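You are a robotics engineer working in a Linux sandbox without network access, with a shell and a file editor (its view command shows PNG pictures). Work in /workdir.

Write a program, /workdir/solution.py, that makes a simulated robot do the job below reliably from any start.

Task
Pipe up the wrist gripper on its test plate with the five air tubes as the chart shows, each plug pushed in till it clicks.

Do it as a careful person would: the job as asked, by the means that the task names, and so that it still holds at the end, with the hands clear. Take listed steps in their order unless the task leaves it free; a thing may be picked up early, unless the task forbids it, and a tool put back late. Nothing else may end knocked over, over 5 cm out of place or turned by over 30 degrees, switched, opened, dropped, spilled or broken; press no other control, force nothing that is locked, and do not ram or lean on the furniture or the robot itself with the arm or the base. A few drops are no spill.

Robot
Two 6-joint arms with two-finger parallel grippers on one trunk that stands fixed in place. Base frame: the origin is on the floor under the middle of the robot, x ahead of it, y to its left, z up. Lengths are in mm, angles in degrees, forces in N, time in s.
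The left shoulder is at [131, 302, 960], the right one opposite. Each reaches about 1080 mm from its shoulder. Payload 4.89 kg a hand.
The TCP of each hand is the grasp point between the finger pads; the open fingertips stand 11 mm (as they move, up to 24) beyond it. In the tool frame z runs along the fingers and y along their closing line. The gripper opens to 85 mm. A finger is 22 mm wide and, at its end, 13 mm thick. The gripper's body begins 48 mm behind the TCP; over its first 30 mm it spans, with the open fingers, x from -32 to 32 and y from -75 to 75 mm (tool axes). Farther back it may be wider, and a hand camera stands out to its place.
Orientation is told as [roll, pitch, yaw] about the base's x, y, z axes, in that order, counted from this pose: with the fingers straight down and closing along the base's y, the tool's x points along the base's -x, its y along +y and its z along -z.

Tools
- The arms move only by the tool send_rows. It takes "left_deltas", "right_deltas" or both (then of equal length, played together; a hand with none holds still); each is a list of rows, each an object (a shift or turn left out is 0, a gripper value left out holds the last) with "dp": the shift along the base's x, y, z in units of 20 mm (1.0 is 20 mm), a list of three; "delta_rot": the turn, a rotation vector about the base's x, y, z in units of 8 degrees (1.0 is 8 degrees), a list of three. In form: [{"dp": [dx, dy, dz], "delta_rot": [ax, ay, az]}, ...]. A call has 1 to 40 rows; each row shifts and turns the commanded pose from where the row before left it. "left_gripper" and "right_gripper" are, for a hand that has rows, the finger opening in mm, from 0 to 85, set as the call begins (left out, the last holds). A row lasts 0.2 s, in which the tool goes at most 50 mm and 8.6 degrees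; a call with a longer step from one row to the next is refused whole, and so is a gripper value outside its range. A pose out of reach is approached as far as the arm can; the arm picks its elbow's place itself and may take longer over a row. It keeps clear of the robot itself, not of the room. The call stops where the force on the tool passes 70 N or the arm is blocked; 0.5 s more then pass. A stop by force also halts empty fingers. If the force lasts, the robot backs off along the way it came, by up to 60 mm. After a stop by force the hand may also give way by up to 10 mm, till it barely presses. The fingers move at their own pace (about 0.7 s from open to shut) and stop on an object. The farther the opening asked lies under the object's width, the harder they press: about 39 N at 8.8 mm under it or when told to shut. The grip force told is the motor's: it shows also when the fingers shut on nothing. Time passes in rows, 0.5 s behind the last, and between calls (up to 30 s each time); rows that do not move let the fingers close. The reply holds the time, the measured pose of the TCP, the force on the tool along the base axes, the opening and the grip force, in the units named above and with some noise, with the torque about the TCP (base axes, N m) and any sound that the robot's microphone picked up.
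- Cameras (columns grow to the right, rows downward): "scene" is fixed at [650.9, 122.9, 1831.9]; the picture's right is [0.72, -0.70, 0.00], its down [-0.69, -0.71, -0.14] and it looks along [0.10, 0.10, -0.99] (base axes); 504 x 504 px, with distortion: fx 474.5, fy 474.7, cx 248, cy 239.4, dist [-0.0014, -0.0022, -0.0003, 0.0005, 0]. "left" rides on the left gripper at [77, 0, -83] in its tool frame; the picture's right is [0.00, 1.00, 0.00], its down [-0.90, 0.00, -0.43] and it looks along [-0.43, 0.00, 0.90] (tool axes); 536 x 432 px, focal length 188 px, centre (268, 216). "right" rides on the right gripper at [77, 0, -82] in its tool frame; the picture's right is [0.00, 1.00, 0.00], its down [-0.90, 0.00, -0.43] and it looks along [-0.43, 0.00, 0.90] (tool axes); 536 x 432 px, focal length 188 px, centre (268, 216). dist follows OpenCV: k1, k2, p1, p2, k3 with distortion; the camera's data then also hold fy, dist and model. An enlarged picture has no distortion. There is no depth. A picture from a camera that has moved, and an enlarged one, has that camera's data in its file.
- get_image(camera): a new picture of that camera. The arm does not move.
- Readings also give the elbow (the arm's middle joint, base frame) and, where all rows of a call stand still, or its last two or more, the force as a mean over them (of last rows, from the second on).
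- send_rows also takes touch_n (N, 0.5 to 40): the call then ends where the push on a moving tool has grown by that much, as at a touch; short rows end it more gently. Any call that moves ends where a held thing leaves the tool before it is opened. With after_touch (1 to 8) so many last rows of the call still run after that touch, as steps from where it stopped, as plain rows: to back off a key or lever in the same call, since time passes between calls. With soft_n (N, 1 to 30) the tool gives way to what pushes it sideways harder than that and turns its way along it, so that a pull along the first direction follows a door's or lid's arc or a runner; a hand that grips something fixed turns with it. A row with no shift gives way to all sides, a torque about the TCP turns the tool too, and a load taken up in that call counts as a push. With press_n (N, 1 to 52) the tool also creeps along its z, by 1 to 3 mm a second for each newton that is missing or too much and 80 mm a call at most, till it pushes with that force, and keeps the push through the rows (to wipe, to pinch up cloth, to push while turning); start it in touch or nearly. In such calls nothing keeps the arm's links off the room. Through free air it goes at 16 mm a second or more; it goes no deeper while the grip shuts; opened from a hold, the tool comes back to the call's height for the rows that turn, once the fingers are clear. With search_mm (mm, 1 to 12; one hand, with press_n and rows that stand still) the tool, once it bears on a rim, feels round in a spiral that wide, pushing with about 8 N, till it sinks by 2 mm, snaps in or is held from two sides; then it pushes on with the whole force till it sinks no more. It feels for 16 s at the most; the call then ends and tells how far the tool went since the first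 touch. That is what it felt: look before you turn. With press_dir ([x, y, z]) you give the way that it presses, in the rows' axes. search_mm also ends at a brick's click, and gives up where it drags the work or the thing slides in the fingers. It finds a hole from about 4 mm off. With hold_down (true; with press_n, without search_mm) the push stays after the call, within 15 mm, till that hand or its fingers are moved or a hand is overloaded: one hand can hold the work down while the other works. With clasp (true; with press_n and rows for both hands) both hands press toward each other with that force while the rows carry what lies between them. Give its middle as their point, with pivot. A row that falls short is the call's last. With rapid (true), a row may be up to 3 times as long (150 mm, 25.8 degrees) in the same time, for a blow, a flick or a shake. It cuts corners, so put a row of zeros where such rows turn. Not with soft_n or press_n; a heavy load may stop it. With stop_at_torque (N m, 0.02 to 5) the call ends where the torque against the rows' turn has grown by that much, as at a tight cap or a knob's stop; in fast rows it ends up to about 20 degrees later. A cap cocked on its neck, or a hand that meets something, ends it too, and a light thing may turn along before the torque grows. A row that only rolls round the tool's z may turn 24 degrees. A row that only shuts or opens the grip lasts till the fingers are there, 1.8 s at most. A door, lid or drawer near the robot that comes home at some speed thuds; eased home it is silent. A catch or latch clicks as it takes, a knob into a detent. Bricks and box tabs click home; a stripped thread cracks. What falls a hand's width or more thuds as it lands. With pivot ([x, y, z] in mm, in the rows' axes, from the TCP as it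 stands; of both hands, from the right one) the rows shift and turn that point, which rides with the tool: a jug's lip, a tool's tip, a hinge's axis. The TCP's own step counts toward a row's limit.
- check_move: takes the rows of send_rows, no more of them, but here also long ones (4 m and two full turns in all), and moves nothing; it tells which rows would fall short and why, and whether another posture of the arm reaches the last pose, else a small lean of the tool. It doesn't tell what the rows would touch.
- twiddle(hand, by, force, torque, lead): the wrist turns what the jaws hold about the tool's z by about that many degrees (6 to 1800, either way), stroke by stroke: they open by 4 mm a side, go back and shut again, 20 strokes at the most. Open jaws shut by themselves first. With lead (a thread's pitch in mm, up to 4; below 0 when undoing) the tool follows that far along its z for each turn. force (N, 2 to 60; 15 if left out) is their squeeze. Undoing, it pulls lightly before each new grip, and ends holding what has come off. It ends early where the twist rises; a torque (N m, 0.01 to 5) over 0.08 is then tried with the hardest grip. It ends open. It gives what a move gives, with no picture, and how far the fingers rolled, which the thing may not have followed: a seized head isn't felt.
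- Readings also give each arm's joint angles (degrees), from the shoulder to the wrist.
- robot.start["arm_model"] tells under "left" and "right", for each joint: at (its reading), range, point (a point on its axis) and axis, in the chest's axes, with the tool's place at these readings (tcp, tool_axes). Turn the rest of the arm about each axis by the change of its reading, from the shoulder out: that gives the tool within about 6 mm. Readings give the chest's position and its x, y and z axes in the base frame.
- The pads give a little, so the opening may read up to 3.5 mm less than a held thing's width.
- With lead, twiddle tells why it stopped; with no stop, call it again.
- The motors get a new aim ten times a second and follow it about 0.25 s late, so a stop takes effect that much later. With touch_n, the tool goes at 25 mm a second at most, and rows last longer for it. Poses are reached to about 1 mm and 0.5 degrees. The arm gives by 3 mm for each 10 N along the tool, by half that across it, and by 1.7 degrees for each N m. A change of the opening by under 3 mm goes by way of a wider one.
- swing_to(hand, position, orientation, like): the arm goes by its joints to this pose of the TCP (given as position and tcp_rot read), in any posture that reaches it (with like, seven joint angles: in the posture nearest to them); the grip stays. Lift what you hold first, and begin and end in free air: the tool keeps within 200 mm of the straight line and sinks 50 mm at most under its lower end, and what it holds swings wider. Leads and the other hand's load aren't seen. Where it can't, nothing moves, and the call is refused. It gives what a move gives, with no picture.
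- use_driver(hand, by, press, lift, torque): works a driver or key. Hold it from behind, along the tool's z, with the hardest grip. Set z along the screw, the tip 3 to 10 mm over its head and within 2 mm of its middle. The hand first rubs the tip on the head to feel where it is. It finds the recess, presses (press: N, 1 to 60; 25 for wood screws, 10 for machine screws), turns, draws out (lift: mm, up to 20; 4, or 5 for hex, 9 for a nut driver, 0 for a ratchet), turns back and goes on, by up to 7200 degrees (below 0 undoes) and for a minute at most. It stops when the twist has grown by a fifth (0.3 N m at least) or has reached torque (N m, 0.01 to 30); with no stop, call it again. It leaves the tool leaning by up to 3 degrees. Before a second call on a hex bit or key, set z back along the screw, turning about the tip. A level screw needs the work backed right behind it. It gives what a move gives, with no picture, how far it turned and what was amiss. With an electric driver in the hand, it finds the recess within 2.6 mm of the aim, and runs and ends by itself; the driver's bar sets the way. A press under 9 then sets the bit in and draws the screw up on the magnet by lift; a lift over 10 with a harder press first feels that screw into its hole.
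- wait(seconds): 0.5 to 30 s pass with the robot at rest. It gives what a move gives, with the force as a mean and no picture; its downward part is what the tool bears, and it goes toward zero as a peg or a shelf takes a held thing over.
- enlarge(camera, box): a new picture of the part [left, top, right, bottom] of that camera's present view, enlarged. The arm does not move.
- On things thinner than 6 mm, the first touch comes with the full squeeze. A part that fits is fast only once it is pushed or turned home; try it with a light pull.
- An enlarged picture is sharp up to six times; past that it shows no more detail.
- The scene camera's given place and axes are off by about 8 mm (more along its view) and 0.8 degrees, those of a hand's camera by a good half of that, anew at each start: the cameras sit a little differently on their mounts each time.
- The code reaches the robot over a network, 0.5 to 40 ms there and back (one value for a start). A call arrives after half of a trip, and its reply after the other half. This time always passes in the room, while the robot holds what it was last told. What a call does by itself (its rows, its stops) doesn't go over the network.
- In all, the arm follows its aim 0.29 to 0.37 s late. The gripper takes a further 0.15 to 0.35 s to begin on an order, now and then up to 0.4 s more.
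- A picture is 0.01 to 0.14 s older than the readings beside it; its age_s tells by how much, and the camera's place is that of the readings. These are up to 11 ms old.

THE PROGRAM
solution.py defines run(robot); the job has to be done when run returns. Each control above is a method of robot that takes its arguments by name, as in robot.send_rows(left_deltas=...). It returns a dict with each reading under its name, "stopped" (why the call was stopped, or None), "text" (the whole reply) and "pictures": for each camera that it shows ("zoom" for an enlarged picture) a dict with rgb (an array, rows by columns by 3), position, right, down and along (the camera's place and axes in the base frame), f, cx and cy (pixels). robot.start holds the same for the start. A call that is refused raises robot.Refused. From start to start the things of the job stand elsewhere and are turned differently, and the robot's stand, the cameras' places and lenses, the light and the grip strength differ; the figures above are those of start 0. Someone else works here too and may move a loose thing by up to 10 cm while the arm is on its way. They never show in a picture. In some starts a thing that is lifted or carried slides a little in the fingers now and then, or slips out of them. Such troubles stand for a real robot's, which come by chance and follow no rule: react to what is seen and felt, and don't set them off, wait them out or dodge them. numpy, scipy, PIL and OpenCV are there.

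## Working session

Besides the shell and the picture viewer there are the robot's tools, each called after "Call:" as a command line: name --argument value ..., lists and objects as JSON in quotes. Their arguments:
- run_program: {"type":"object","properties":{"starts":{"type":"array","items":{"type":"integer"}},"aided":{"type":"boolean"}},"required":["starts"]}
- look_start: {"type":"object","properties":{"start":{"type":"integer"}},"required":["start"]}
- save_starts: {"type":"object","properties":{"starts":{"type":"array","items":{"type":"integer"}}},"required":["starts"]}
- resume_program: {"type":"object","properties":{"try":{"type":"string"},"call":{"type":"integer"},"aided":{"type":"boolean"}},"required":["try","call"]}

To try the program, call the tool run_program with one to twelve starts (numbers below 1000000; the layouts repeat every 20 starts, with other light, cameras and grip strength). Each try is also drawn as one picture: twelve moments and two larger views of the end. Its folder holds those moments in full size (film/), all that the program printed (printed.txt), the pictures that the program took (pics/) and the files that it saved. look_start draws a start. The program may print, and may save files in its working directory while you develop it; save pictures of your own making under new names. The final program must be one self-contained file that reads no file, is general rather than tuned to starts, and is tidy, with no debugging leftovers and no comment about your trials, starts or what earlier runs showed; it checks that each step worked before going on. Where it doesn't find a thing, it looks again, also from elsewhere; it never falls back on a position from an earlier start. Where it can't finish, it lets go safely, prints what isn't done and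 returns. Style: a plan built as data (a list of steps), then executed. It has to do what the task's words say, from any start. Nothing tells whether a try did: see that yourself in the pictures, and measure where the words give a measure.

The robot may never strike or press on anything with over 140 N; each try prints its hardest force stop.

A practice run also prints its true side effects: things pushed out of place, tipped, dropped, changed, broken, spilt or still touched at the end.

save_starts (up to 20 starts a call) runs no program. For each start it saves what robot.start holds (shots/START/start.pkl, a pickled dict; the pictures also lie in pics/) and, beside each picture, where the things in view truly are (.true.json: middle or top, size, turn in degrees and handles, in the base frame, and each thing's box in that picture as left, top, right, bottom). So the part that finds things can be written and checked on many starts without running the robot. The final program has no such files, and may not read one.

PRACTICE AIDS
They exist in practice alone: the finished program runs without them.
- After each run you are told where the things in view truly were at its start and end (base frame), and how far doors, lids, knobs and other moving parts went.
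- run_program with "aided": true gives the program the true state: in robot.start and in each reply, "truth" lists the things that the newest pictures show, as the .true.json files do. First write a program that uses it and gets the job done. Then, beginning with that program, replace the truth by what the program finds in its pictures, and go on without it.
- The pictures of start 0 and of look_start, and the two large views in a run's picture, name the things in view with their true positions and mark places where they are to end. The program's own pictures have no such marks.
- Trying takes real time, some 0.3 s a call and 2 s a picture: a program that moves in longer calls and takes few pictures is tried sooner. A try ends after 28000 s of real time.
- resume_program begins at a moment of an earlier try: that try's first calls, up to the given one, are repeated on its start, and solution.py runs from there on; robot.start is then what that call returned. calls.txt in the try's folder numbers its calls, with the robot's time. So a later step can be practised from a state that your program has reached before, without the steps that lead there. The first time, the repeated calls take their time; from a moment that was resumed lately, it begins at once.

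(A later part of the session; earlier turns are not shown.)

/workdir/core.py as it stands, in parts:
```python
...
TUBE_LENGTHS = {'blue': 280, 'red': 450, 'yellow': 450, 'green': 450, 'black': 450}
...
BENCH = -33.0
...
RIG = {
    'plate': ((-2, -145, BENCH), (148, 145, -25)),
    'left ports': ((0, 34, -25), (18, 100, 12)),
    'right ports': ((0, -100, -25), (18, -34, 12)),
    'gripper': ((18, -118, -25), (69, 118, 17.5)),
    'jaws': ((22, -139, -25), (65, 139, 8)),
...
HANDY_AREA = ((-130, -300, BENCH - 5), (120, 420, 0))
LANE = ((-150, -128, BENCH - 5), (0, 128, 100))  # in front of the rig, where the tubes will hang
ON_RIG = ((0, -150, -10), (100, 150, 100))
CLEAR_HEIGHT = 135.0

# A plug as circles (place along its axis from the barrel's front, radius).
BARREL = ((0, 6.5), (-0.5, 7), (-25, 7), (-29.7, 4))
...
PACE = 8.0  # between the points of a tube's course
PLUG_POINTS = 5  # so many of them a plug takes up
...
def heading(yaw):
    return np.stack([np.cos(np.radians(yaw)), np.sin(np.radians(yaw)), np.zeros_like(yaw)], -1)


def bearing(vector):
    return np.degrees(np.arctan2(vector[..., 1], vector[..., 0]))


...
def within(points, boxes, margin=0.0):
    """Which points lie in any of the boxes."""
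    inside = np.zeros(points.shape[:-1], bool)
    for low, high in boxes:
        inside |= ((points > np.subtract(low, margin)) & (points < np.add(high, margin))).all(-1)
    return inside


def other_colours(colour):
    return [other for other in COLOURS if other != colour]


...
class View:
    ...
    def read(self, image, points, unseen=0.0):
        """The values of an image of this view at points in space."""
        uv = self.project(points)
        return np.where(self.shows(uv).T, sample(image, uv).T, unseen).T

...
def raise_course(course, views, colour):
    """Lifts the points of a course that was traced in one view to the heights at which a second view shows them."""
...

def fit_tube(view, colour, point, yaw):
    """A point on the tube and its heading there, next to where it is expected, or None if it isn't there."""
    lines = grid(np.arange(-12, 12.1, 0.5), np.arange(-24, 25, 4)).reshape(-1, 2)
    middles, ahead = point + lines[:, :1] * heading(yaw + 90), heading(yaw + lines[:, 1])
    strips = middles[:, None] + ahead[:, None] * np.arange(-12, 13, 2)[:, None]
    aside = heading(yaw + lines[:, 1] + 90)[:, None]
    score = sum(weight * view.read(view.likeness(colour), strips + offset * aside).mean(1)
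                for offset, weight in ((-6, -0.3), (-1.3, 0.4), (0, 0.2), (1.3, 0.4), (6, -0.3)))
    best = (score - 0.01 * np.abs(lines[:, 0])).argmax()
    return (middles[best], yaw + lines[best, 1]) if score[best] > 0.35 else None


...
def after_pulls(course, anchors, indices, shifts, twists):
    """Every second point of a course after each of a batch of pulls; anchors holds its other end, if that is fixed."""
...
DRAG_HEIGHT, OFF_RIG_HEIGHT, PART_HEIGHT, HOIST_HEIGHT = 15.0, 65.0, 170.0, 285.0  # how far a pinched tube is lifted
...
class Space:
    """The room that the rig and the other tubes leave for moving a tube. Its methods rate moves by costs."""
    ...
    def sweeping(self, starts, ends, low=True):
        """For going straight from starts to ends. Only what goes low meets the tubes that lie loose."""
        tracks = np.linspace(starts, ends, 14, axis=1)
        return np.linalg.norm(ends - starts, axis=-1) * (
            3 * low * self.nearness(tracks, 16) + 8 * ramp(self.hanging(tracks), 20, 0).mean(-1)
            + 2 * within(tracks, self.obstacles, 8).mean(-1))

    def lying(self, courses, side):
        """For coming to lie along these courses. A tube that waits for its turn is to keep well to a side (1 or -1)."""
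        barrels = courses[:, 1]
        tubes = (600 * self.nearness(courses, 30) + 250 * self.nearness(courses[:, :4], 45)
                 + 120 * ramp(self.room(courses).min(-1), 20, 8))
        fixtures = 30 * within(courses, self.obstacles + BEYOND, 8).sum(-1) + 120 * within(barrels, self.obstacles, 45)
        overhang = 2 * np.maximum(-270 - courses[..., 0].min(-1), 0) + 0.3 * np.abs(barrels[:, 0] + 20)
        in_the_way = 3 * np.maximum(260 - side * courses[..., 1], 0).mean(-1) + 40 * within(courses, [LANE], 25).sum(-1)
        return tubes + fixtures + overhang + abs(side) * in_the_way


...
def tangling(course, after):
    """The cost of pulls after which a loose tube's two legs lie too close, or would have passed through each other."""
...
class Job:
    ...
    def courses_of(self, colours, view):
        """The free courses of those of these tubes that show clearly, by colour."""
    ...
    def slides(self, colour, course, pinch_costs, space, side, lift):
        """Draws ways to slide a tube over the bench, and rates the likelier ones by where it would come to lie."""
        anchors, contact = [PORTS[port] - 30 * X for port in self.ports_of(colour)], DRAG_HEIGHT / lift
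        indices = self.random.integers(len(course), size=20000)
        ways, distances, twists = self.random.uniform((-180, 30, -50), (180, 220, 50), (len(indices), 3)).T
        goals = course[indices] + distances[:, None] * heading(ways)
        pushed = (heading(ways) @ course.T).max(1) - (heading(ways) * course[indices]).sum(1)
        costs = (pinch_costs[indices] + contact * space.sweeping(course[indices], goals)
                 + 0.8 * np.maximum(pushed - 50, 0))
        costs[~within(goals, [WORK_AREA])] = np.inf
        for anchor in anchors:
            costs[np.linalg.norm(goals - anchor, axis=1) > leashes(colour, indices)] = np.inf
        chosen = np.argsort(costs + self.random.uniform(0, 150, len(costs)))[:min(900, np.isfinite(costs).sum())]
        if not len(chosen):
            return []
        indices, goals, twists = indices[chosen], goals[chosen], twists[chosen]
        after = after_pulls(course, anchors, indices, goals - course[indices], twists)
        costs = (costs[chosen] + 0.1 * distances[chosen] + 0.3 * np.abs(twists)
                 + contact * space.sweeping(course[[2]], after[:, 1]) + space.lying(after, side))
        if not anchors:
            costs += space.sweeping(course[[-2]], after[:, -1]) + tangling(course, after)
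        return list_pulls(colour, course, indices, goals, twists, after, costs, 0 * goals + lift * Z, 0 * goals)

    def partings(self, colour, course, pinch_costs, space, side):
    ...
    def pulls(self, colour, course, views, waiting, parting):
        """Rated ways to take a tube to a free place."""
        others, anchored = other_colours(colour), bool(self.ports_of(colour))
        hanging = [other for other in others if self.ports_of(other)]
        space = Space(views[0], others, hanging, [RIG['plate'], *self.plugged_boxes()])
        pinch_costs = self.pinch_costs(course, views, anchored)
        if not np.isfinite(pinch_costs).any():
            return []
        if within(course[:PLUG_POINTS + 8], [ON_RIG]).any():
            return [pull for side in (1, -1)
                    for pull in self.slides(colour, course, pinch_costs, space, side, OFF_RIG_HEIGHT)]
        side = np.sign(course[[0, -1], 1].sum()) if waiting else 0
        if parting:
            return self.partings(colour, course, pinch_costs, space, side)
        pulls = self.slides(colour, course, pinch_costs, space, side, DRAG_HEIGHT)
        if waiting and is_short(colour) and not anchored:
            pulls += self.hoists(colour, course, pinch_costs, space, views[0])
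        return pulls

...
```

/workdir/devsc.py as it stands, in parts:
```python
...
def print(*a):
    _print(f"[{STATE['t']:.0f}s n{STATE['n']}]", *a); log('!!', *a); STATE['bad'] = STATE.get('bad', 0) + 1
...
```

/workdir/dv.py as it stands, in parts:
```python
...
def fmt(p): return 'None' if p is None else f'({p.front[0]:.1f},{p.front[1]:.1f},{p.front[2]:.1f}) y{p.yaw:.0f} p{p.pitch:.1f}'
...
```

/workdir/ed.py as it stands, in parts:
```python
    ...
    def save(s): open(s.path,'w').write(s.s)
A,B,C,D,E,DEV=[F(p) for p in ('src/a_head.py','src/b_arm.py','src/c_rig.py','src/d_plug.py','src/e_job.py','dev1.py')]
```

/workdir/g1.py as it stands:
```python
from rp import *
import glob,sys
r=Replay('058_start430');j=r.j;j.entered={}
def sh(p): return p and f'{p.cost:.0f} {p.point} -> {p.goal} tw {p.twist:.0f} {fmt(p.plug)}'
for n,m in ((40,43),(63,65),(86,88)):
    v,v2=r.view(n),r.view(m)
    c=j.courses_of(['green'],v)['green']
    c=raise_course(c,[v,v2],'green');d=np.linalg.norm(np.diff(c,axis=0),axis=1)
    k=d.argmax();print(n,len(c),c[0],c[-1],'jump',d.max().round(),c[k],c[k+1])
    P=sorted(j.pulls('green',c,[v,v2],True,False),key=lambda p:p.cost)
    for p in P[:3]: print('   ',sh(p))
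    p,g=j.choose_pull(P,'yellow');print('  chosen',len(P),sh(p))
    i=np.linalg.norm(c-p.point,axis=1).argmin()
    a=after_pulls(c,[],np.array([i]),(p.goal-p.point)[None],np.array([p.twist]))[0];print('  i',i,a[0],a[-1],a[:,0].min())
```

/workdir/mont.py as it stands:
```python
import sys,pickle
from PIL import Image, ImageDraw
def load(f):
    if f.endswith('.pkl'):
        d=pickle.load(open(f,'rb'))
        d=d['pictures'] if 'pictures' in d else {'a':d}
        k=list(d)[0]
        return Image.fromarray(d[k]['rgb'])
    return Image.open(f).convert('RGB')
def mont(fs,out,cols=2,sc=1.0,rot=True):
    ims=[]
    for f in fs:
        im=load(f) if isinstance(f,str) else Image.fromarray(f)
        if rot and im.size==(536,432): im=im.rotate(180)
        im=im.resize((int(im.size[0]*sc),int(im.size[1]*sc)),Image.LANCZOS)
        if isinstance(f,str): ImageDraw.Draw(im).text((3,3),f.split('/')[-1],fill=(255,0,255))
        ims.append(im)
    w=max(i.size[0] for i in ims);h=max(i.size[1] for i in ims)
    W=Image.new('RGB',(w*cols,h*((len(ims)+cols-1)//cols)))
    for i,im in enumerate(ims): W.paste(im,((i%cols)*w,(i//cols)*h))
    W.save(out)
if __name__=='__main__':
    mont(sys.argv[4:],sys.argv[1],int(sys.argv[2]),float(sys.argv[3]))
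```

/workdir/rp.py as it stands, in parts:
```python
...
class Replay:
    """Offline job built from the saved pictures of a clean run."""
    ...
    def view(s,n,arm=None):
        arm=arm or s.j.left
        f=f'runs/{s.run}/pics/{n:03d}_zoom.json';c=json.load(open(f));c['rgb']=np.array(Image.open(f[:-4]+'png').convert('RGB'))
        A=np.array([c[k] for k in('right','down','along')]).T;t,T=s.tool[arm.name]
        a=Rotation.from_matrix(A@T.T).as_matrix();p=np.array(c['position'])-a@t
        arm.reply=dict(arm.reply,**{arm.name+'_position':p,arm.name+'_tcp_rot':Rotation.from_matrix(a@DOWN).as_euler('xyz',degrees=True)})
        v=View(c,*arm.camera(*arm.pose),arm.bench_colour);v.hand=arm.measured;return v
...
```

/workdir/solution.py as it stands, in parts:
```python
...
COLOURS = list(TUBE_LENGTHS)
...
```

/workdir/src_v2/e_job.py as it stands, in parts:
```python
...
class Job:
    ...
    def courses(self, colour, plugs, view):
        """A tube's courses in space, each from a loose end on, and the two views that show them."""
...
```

```bash
cd /workdir; head -8 dv.py; timeout 200 python3 g1.py
```

```text
from core import *
import pickle,glob,sys
from mont import mont
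np.set_printoptions(precision=1,suppress=True,linewidth=200)
def V(d): return View(d,d['position'],d['axes'],d['bench'])
def P(d): return None if d is None else Plug(np.array(d['front']),d['yaw'],d['pitch'])
def load(f): return pickle.load(open(f,'rb'))
def fmt(p): return 'None' if p is None else f'({p.front[0]:.1f},{p.front[1]:.1f},{p.front[2]:.1f}) y{p.yaw:.0f} p{p.pitch:.1f}'
[816.  180.5 772.4] [-0.9  2.9  3.8  0.1  0.1  0.1] [-4.4  3.7  5.9 -0.2 -0.   0.3] [153.9 167.2 164.9] 2
40 49 [-32.  -68.3 -31. ] [ -50.2 -101.8  -31. ] jump 51.0 [-207.9   24.2  -29. ] [-208.1  -26.6  -29. ]
    726 [-144.1  -58.   -29. ] -> [-174.7 -268.6  -29. ] tw 40 (-117.3,-100.6,-26.0) y48 p0.0
    804 [-157.6  -48.7  -31. ] -> [-147.7 -267.3  -31. ] tw 9 (-70.3,-79.5,-26.0) y51 p0.0
    813 [-115.6  -72.1  -29. ] -> [-177.5 -211.2  -29. ] tw 33 (-84.3,-70.2,-26.0) y24 p0.0
  chosen 894 726 [-144.1  -58.   -29. ] -> [-174.7 -268.6  -29. ] tw 40 (-117.3,-100.6,-26.0) y48 p0.0
  i 35 [-117.3 -100.6  -26. ] [ -72.2 -230.5  -26. ] -266.75445354496605
63 35 [ -69.7 -247.9  -23. ] [-105.6  -77.4  -29. ] jump 96.0 [-203.2 -253.8  -29. ] [-203.8 -157.4  -31. ]
    259 [-124.1 -253.4  -27. ] -> [-144.8 -320.6  -27. ] tw 49 (-101.8,-285.7,-26.0) y41 p0.0
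    281 [-124.1 -253.4  -27. ] -> [-113.2 -324.9  -27. ] tw 37 (-66.5,-295.9,-26.0) y32 p0.0
    309 [-124.1 -253.4  -27. ] -> [-139.6 -321.7  -27. ] tw 34 (-91.1,-294.7,-26.0) y29 p0.0
  chosen 768 281 [-124.1 -253.4  -27. ] -> [-113.2 -324.9  -27. ] tw 37 (-66.5,-295.9,-26.0) y32 p0.0
  i 7 [ -66.5 -295.9  -26. ] [-134.4 -146.4  -26. ] -200.87140067775303
86 38 [ -56.5 -324.3  -29. ] [-117. -101.  -29.] jump 103.0 [-205.8 -303.6  -31. ] [-208.5 -200.5  -31. ]
    205 [-143.4 -315.3  -31. ] -> [-181.6 -329.   -31. ] tw 33 (-101.2,-296.0,-26.0) y26 p0.0
    229 [-127.7 -318.1  -31. ] -> [-183.3 -321.1  -31. ] tw 49 (-121.6,-285.3,-26.0) y34 p0.0
    317 [-127.7 -318.1  -31. ] -> [-179.1 -304.9  -31. ] tw 43 (-114.4,-273.9,-26.0) y29 p0.0
  chosen 304 205 [-143.4 -315.3  -31. ] -> [-181.6 -329.   -31. ] tw 33 (-101.2,-296.0,-26.0) y26 p0.0
  i 11 [-101.2 -296.   -26. ] [-140.7 -143.4  -26. ] -237.20177231731876
```

```bash
cd /workdir; cp -r src src_v12_keep; python3 - <<'E'
p='src/d_plug.py';s=open(p).read()
s=s.replace('''def fit_tube(view, colour, point, yaw):''','''def unseen_bend(course, colour):
    """Where both legs of a loose tube run out of sight toward the bench's front edge: the index at which its course
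    lacks the bend, and the points that the rest of its length should take up there."""
    cut = np.linalg.norm(np.diff(course, axis=0), axis=1).argmax() + 1
    count = int(TUBE_LENGTHS[colour] / PACE) + 2 * PLUG_POINTS - 1 - len(course)
    if count < 5 or not PLUG_POINTS < cut < len(course) - PLUG_POINTS or course[cut - 1:cut + 1, 0].max() > OUT_OF_SIGHT:
        return cut, np.zeros((0, 3))
    ends = course[cut - 1:cut + 1]
    ways = heading(bearing(ends - course[[cut - 5, cut + 4]]))
    share, reach = np.linspace(0, 1, 60)[:, None], np.arange(10, 300, 5)[:, None, None]
    arcs = ends[0] + share ** 2 * (3 - 2 * share) * (ends[1] - ends[0])
    arcs = arcs + 3 * share * (1 - share) * reach * ((1 - share) * ways[0] + share * ways[1])
    runs = np.linalg.norm(np.diff(arcs, axis=1, prepend=arcs[:, :1]), axis=-1).cumsum(1)
    best = np.abs(runs[:, -1] - PACE * (count + 1)).argmin()
    stations = np.linspace(0, runs[best, -1], count + 2)[1:-1]
    return cut, np.stack([np.interp(stations, runs[best], values) for values in arcs[best].T], -1)


def fit_tube(view, colour, point, yaw):''')
open(p,'w').write(s)
p='src/a_head.py';s=open(p).read()
s=s.replace('''CLEAR_HEIGHT = 135.0
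''','''CLEAR_HEIGHT = 135.0
OUT_OF_SIGHT = -185.0  # a tube that is lost from view nearer to the robot than this has run out of the picture
''')
open(p,'w').write(s)
p='src/e_job.py';s=open(p).read()
s=s.replace('''        if not np.isfinite(pinch_costs).any():
            return []
''','''        if not np.isfinite(pinch_costs).any():
            return []
        if not anchored:
            cut, bend = unseen_bend(course, colour)
            course, pinch_costs = np.insert(course, cut, bend, 0), np.insert(pinch_costs, cut, [np.inf] * len(bend))
''')
s=s.replace('''        overhang = 2 * np.maximum(-270 - courses[..., 0].min(-1), 0) + 0.3 * np.abs(barrels[:, 0] + 20)
''','''        loops = courses[..., 0].min(-1)  # one that hangs far over the bench's edge draws the tube down
        overhang = 2 * np.maximum(-270 - loops, 0) + 8 * np.maximum(-300 - loops, 0) + 0.3 * np.abs(barrels[:, 0] + 20)
''')
open(p,'w').write(s)
E
cat src/[a-e]_*.py > core.py
cat > g2.py <<'E'
from rp import *
run=sys.argv[1]
r=Replay(run);j=r.j;j.entered={}
def sh(p): return p and f'{p.cost:.0f} {p.point} -> {p.goal} tw {p.twist:.0f} {fmt(p.plug)}'
prs=eval(sys.argv[2])
old={40:((-144.1,-58),(-174.7,-268.6),40),63:((-124.1,-253.4),(-113.2,-324.9),37),86:((-143.4,-315.3),(-181.6,-329),33)}
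for n,m in prs:
    v,v2=r.view(n),r.view(m)
    c=j.courses_of(['green'],v)['green']
    c=raise_course(c,[v,v2],'green');k,b=unseen_bend(c,'green');f=np.insert(c,k,b,0)
    print(n,len(c),len(b),c[0],c[-1],'loop',f[f[:,0].argmin()])
    def pred(pt,goal,tw):
        i=np.linalg.norm(f[:,:2]-pt[:2],axis=1).argmin()
        a=after_pulls(f,[],np.array([i]),(np.r_[goal[:2],f[i,2]]-f[i])[None],np.array([tw]))[0];return f'i {i} ends {a[0,:2]} {a[-1,:2]} barrels in lane {within(a[[1,-2]],[LANE])} loop {a[a[:,0].argmin(),:2]}'
    if '430' in run: print('   old pull:',pred(*[np.array(x,float) for x in old[n]]))
    P=sorted(j.pulls('green',c,[v,v2],True,False),key=lambda p:p.cost)
    for p in P[:4]: print('   ',sh(p),pred(p.point,p.goal,p.twist))
E
timeout 200 python3 g2.py 058_start430 '((40,43),(63,65),(86,88))' > /tmp/a.txt 2>&1 & ls runs/058_start446/pics/*zoom.png | sed -n 12,24p | tr '\n' ' '; wait; cat /tmp/a.txt
```

```text
runs/058_start446/pics/031_zoom.png runs/058_start446/pics/034_zoom.png runs/058_start446/pics/036_zoom.png runs/058_start446/pics/040_zoom.png runs/058_start446/pics/043_zoom.png runs/058_start446/pics/046_zoom.png runs/058_start446/pics/067_zoom.png runs/058_start446/pics/069_zoom.png runs/058_start446/pics/073_zoom.png runs/058_start446/pics/091_zoom.png runs/058_start446/pics/093_zoom.png runs/058_start446/pics/096_zoom.png runs/058_start446/pics/099_zoom.png 40 49 16 [-32.  -68.3 -31. ] [ -50.2 -101.8  -31. ] loop [-259.   19.  -29.]
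   old pull: i 51 ends [-58.7 -54.8] [ -61.  -246.4] barrels in lane [ True False] loop [-282.7 -166.9]
    1029 [-157.6  -48.7  -31. ] -> [-161.3 -204.8  -31. ] tw 43 (-45.2,-49.1,-26.0) y25 p0.0 i 49 ends [-45.2 -49.1] [ -42.3 -152.7] barrels in lane [ True False] loop [-274.2 -149.7]
    1096 [-144.1  -58.   -29. ] -> [-183.7 -185.   -29. ] tw 47 (-47.6,-53.5,-26.0) y14 p0.0 i 51 ends [-47.6 -53.5] [ -71.  -149.8] barrels in lane [ True False] loop [-293.4 -101.3]
    1109 [-130.   -65.3  -29. ] -> [-164.8 -249.3  -29. ] tw 43 (-45.2,-52.8,-26.0) y25 p0.0 i 53 ends [-45.2 -52.8] [ -67.6 -235.5] barrels in lane [ True False] loop [-281.4 -137.6]
    1150 [-171.8  -41.3  -31. ] -> [-151.1 -216.5  -31. ] tw 35 (-41.1,-46.7,-26.0) y30 p0.0 i 47 ends [-41.1 -46.7] [ -23.  -153.1] barrels in lane [ True False] loop [-256.4 -173.6]
63 35 30 [ -69.7 -247.9  -23. ] [-105.6  -77.4  -29. ] loop [-313.7 -234.1  -29.8]
   old pull: i 7 ends [ -53.8 -308.9] [-107.8  -76.5] barrels in lane [False  True] loop [-283.9 -261.2]
    316 [-169.9 -136.2  -31. ] -> [-183.1 -261.2  -31. ] tw 42 (-101.5,-237.2,-26.0) y45 p0.0 i 53 ends [-101.5 -237.2] [-174.  -167.7] barrels in lane [False False] loop [-290.  -390.5]
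    401 [-169.9 -136.2  -31. ] -> [-182.2 -247.7  -31. ] tw 44 (-92.5,-235.7,-26.0) y40 p0.0 i 53 ends [ -92.5 -235.7] [-174.9 -153.7] barrels in lane [False False] loop [-291.9 -375.1]
    507 [-183.3 -144.8  -31. ] -> [-180.5 -259.9  -31. ] tw 31 (-86.0,-236.6,-26.0) y36 p0.0 i 51 ends [ -86.  -236.6] [-146.3 -158. ] barrels in lane [False False] loop [-294.5 -361.3]
    516 [-144.9 -116.6  -29. ] -> [-167.7 -235.   -29. ] tw 45 (-106.8,-239.0,-26.0) y37 p0.0 i 57 ends [-106.8 -239. ] [-152.8 -171.1] barrels in lane [False False] loop [-316.1 -360.7]
86 38 27 [ -56.5 -324.3  -29. ] [-117. -101.  -29.] loop [-297.7 -288.7  -31. ]
   old pull: i 11 ends [ -87.7 -308. ] [-116.8 -108.7] barrels in lane [False  True] loop [-315.5 -278.3]
    499 [-127.7 -318.1  -31. ] -> [  44.2 -326.9  -31. ] tw 39 (106.1,-295.5,-26.0) y25 p0.0 i 9 ends [ 106.1 -295.5] [-137.8 -104.5] barrels in lane [False  True] loop [-138.3 -152. ]
    539 [-173.9 -305.7  -31. ] -> [-142.1 -322.2  -31. ] tw 46 (-33.9,-269.3,-26.0) y32 p0.0 i 15 ends [ -33.9 -269.3] [-125.7 -106.2] barrels in lane [False  True] loop [-263.4 -319.4]
    565 [-173.9 -305.7  -31. ] -> [-139.  -318.1  -31. ] tw 46 (-31.6,-264.4,-26.0) y32 p0.0 i 15 ends [ -31.6 -264.4] [-124.9 -105. ] barrels in lane [False  True] loop [-260.4 -319.7]
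    566 [-158.7 -310.5  -31. ] -> [-123.4 -315.8  -31. ] tw 38 (-29.9,-272.2,-26.0) y28 p0.0 i 13 ends [ -29.9 -272.2] [-119.6 -101.4] barrels in lane [False  True] loop [-263.4 -310.8]
```

```bash
cd /workdir; python3 - <<'E'
p='src/e_job.py';s=open(p).read()
s=s.replace('''            costs += space.sweeping(course[[-2]], after[:, -1]) + tangling(course, after)
''','''            costs += space.sweeping(course[[-2]], after[:, -1]) + tangling(course, after)
            costs += 8 * np.maximum(HANDY_AREA[0][0] + 10 - after[:, -1, 0], 0)  # the other plug is to stay in sight
''')
open(p,'w').write(s)
E
cat src/[a-e]_*.py > core.py
cat > g3.py <<'E'
from rp import *
run=sys.argv[1]
r=Replay(run);j=r.j;j.entered={}
j.tube_grasp_real=j.tube_grasp
for n,m,seeds in eval(sys.argv[2]):
  v,v2=r.view(n),r.view(m)
  c0=j.courses_of(['green'],v)['green']
  c0=raise_course(c0,[v,v2],'green');k,b=unseen_bend(c0,'green');f0=np.insert(c0,k,b,0)
  space=Space(v,other_colours('green'),[],[RIG['plate']])
  for seed in range(seeds):
    j.random=np.random.default_rng(seed);f=f0.copy();print(run,n,seed,len(b),'start',f[0,:2],f[-1,:2],f[:,0].min().round())
    for step in range(4):
        if not within(f[[2,-2]],[LANE]).any(): break
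        pc=np.full(len(f),np.inf);idx=np.arange(7,len(f)-7,2);pc[idx]=np.where(f[idx,0]>-195,0,np.inf)
        P=sorted(j.slides('green',f,pc,space,-1,DRAG_HEIGHT),key=lambda p:p.cost);p=P[0]
        i=np.linalg.norm(f-p.point,axis=1).argmin()
        a=after_pulls(f,[],np.array([i]),(p.goal-p.point)[None],np.array([p.twist]))[0]
        f=np.stack([np.interp(np.arange(len(f))/2,np.arange(len(a)),a[:,q]) for q in range(3)],-1);f[:,2]=BENCH+2
        print(f'    {p.cost:.0f} i{i} {p.point[:2]}->{p.goal[:2]} tw{p.twist:.0f} ends {f[0,:2]} {f[-1,:2]} loop {f[f[:,0].argmin(),:2]} room {space.room(f).min():.0f}')
E
timeout 200 python3 g3.py 058_start430 '((40,43,3),(63,65,2),(86,88,1))' > /tmp/a.txt 2>&1 & timeout 200 python3 g3.py 058_start446 '((40,43,2),(67,69,2))' > /tmp/b.txt 2>&1; wait; cat /tmp/a.txt /tmp/b.txt
```

```text
058_start430 40 0 16 start [-32.  -68.3] [ -50.2 -101.8] -259.0
    1029 i49 [-157.6  -48.7]->[-161.3 -204.8] tw43 ends [-45.2 -49.1] [ -42.3 -152.7] loop [-274.2 -149.7] room 17
    494 i15 [-155.8  -95.4]->[-170.9 -205.1] tw44 ends [-113.8 -100.4] [ -71.5 -142.2] loop [-238.3 -302. ] room 16
    274 i51 [-124.8 -230.9]->[-134.3 -301.8] tw37 ends [-123.9 -126.7] [-122.4 -183.5] loop [-248.4 -343.5] room 39
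058_start430 40 1 16 start [-32.  -68.3] [ -50.2 -101.8] -259.0
    1124 i51 [-144.1  -58. ]->[-156.2 -256.5] tw41 ends [-50.3 -51.5] [ -45.1 -227.5] loop [-272.8 -167.1] room 0
    413 i11 [-124.6  -98. ]->[-158.3 -269.3] tw34 ends [-108.2 -189.5] [ -98.1 -220.1] loop [-280.3 -367.7] room 21
058_start430 40 2 16 start [-32.  -68.3] [ -50.2 -101.8] -259.0
    999 i47 [-171.8  -41.3]->[-162.5 -214.6] tw44 ends [-50.7 -48.3] [ -38. -139.] loop [-266.1 -175.2] room 20
    474 i11 [-125.5  -94. ]->[-163.2 -181. ] tw39 ends [-123.9 -100. ] [ -85.8 -141.7] loop [-260.1 -292.9] room 32
    307 i51 [-143.4 -227.8]->[-138.9 -299.7] tw23 ends [-128.2 -111.9] [-100.3 -190.4] loop [-264.8 -320.6] room 19
    227 i11 [-163.7 -192. ]->[-149.5 -218.7] tw-3 ends [-110.  -139.5] [-100.2 -191.2] loop [-265.7 -331.9] room 19
058_start430 63 0 30 start [ -69.7 -247.9] [-105.6  -77.4] -314.0
    590 i53 [-169.9 -136.2]->[-150.5 -260.6] tw38 ends [ -78.3 -236. ] [-121.2 -166.4] loop [-293.8 -346. ] room 7
058_start430 63 1 30 start [ -69.7 -247.9] [-105.6  -77.4] -314.0
    525 i51 [-183.3 -144.8]->[-166.5 -282.6] tw17 ends [ -88.9 -238.7] [-109.4 -190.2] loop [-301.5 -352.7] room 13
058_start430 86 0 27 start [ -56.5 -324.3] [-117. -101.] -298.0
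    534 i7 [-111.8 -320.2]->[ -24.4 -295.6] tw-3 ends [  30.2 -297.4] [-119.2  -92. ] loop [-212.2 -326. ] room 7
    240 i55 [-155.1 -153.7]->[-161.2 -198.3] tw-23 ends [  26.6 -294.2] [-102.  -153.4] loop [-210.6 -318.4] room 18
[816.4 230.1 772.4] [ 2.7  2.1 -2.5  0.3 -0.   0.3] [-0.9 -5.4 -2.1 -0.3 -0.3 -0.5] [160.5 176.1 181.4] 2
058_start446 40 0 19 start [-41.2 -88.8] [ -53.9 -126.7] -277.0
    810 i11 [-121.9  -55.3]->[ -51.6 -255.6] tw47 ends [  31.4 -230.1] [  -8.9 -122.1] loop [-209.7 -262.1] room 21
    54 i17 [-103.6 -237.9]->[-120.1 -322.1] tw37 ends [ -11.3 -242.7] [ -73.8 -172.2] loop [-216.7 -360. ] room 46
058_start446 40 1 19 start [-41.2 -88.8] [ -53.9 -126.7] -277.0
    820 i9 [-107.5  -62. ]->[ -35.5 -259.8] tw36 ends [  33.2 -251.1] [   5.  -130.2] loop [-210.5 -242.6] room 32
058_start446 67 0 27 start [ -84.5 -297.5] [-81.5 -94.7] -310.0
    343 i49 [-180.5 -150.6]->[-133.3 -275.4] tw48 ends [ -22.6 -287. ] [-109.5 -160.6] loop [-249.4 -358. ] room 21
058_start446 67 1 27 start [ -84.5 -297.5] [-81.5 -94.7] -310.0
    532 i49 [-180.5 -150.6]->[-134.7 -260.2] tw20 ends [ -38.6 -297.9] [ -69.2 -165.4] loop [-274.7 -292.9] room 9
```

```bash
cd /workdir; python3 - <<'E'
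p='src/d_plug.py';s=open(p).read()
old=s[s.index("    cut = np.linalg.norm(np.diff(course"):s.index("    ways = heading(bearing(ends")]
s=s.replace(old,'''    steps = np.linalg.norm(np.diff(course, axis=0), axis=1)
    cut, count = steps.argmax() + 1, int(TUBE_LENGTHS[colour] / PACE) + 2 * PLUG_POINTS - 1 - len(course)
    ends = course[cut - 1:cut + 1]
    if count < 5 or steps.max() < 2 * PACE or ends[:, 0].max() > OUT_OF_SIGHT or not 5 < cut < len(course) - 5:
        return cut, np.zeros((0, 3))
''')
open(p,'w').write(s)
E
sh mk.sh; awk 'length>120' solution.py; diff final_v3.txt solution.py; cat > g4.py <<'E'
from rp import *
r=Replay('058_start430');j=r.j;j.entered={}
for n,m in ((63,65),(108,110)):
    v,v2=r.view(n),r.view(m)
    for col,c in j.courses_of(COLOURS,v).items():
        c=raise_course(c,[v,v2],col);k,b=unseen_bend(c,col)
        P=j.pulls(col,c,[v,v2],True,False);print(n,col,len(c),len(b),len(P),round(min([p.cost for p in P],default=-1)))
E
timeout 100 python3 g4.py; cp solution.py final_v4.txt
```

```text
65a66
> OUT_OF_SIGHT = -185.0  # a tube that is lost from view nearer to the robot than this has run out of the picture
662a664,681
> def unseen_bend(course, colour):
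>     """Where both legs of a loose tube run out of sight toward the bench's front edge: the index at which its course
>     lacks the bend, and the points that the rest of its length should take up there."""
>     steps = np.linalg.norm(np.diff(course, axis=0), axis=1)
>     cut, count = steps.argmax() + 1, int(TUBE_LENGTHS[colour] / PACE) + 2 * PLUG_POINTS - 1 - len(course)
>     ends = course[cut - 1:cut + 1]
>     if count < 5 or steps.max() < 2 * PACE or ends[:, 0].max() > OUT_OF_SIGHT or not 5 < cut < len(course) - 5:
>         return cut, np.zeros((0, 3))
>     ways = heading(bearing(ends - course[[cut - 5, cut + 4]]))
>     share, reach = np.linspace(0, 1, 60)[:, None], np.arange(10, 300, 5)[:, None, None]
>     arcs = ends[0] + share ** 2 * (3 - 2 * share) * (ends[1] - ends[0])
>     arcs = arcs + 3 * share * (1 - share) * reach * ((1 - share) * ways[0] + share * ways[1])
>     runs = np.linalg.norm(np.diff(arcs, axis=1, prepend=arcs[:, :1]), axis=-1).cumsum(1)
>     best = np.abs(runs[:, -1] - PACE * (count + 1)).argmin()
>     stations = np.linspace(0, runs[best, -1], count + 2)[1:-1]
>     return cut, np.stack([np.interp(stations, runs[best], values) for values in arcs[best].T], -1)
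> 
> 
847c866,867
<         overhang = 2 * np.maximum(-270 - courses[..., 0].min(-1), 0) + 0.3 * np.abs(barrels[:, 0] + 20)
---
>         loops = courses[..., 0].min(-1)  # one that hangs far over the bench's edge draws the tube down
>         overhang = 2 * np.maximum(-270 - loops, 0) + 8 * np.maximum(-300 - loops, 0) + 0.3 * np.abs(barrels[:, 0] + 20)
1169a1190
>             costs += 8 * np.maximum(HANDY_AREA[0][0] + 10 - after[:, -1, 0], 0)  # the other plug is to stay in sight
1226a1248,1250
>         if not anchored:
>             cut, bend = unseen_bend(course, colour)
>             course, pinch_costs = np.insert(course, cut, bend, 0), np.insert(pinch_costs, cut, [np.inf] * len(bend))
63 green 35 30 812 590
63 black 64 0 250 67
108 blue 42 0 4342 -619
108 red 64 0 759 180
108 yellow 64 0 314 323
```

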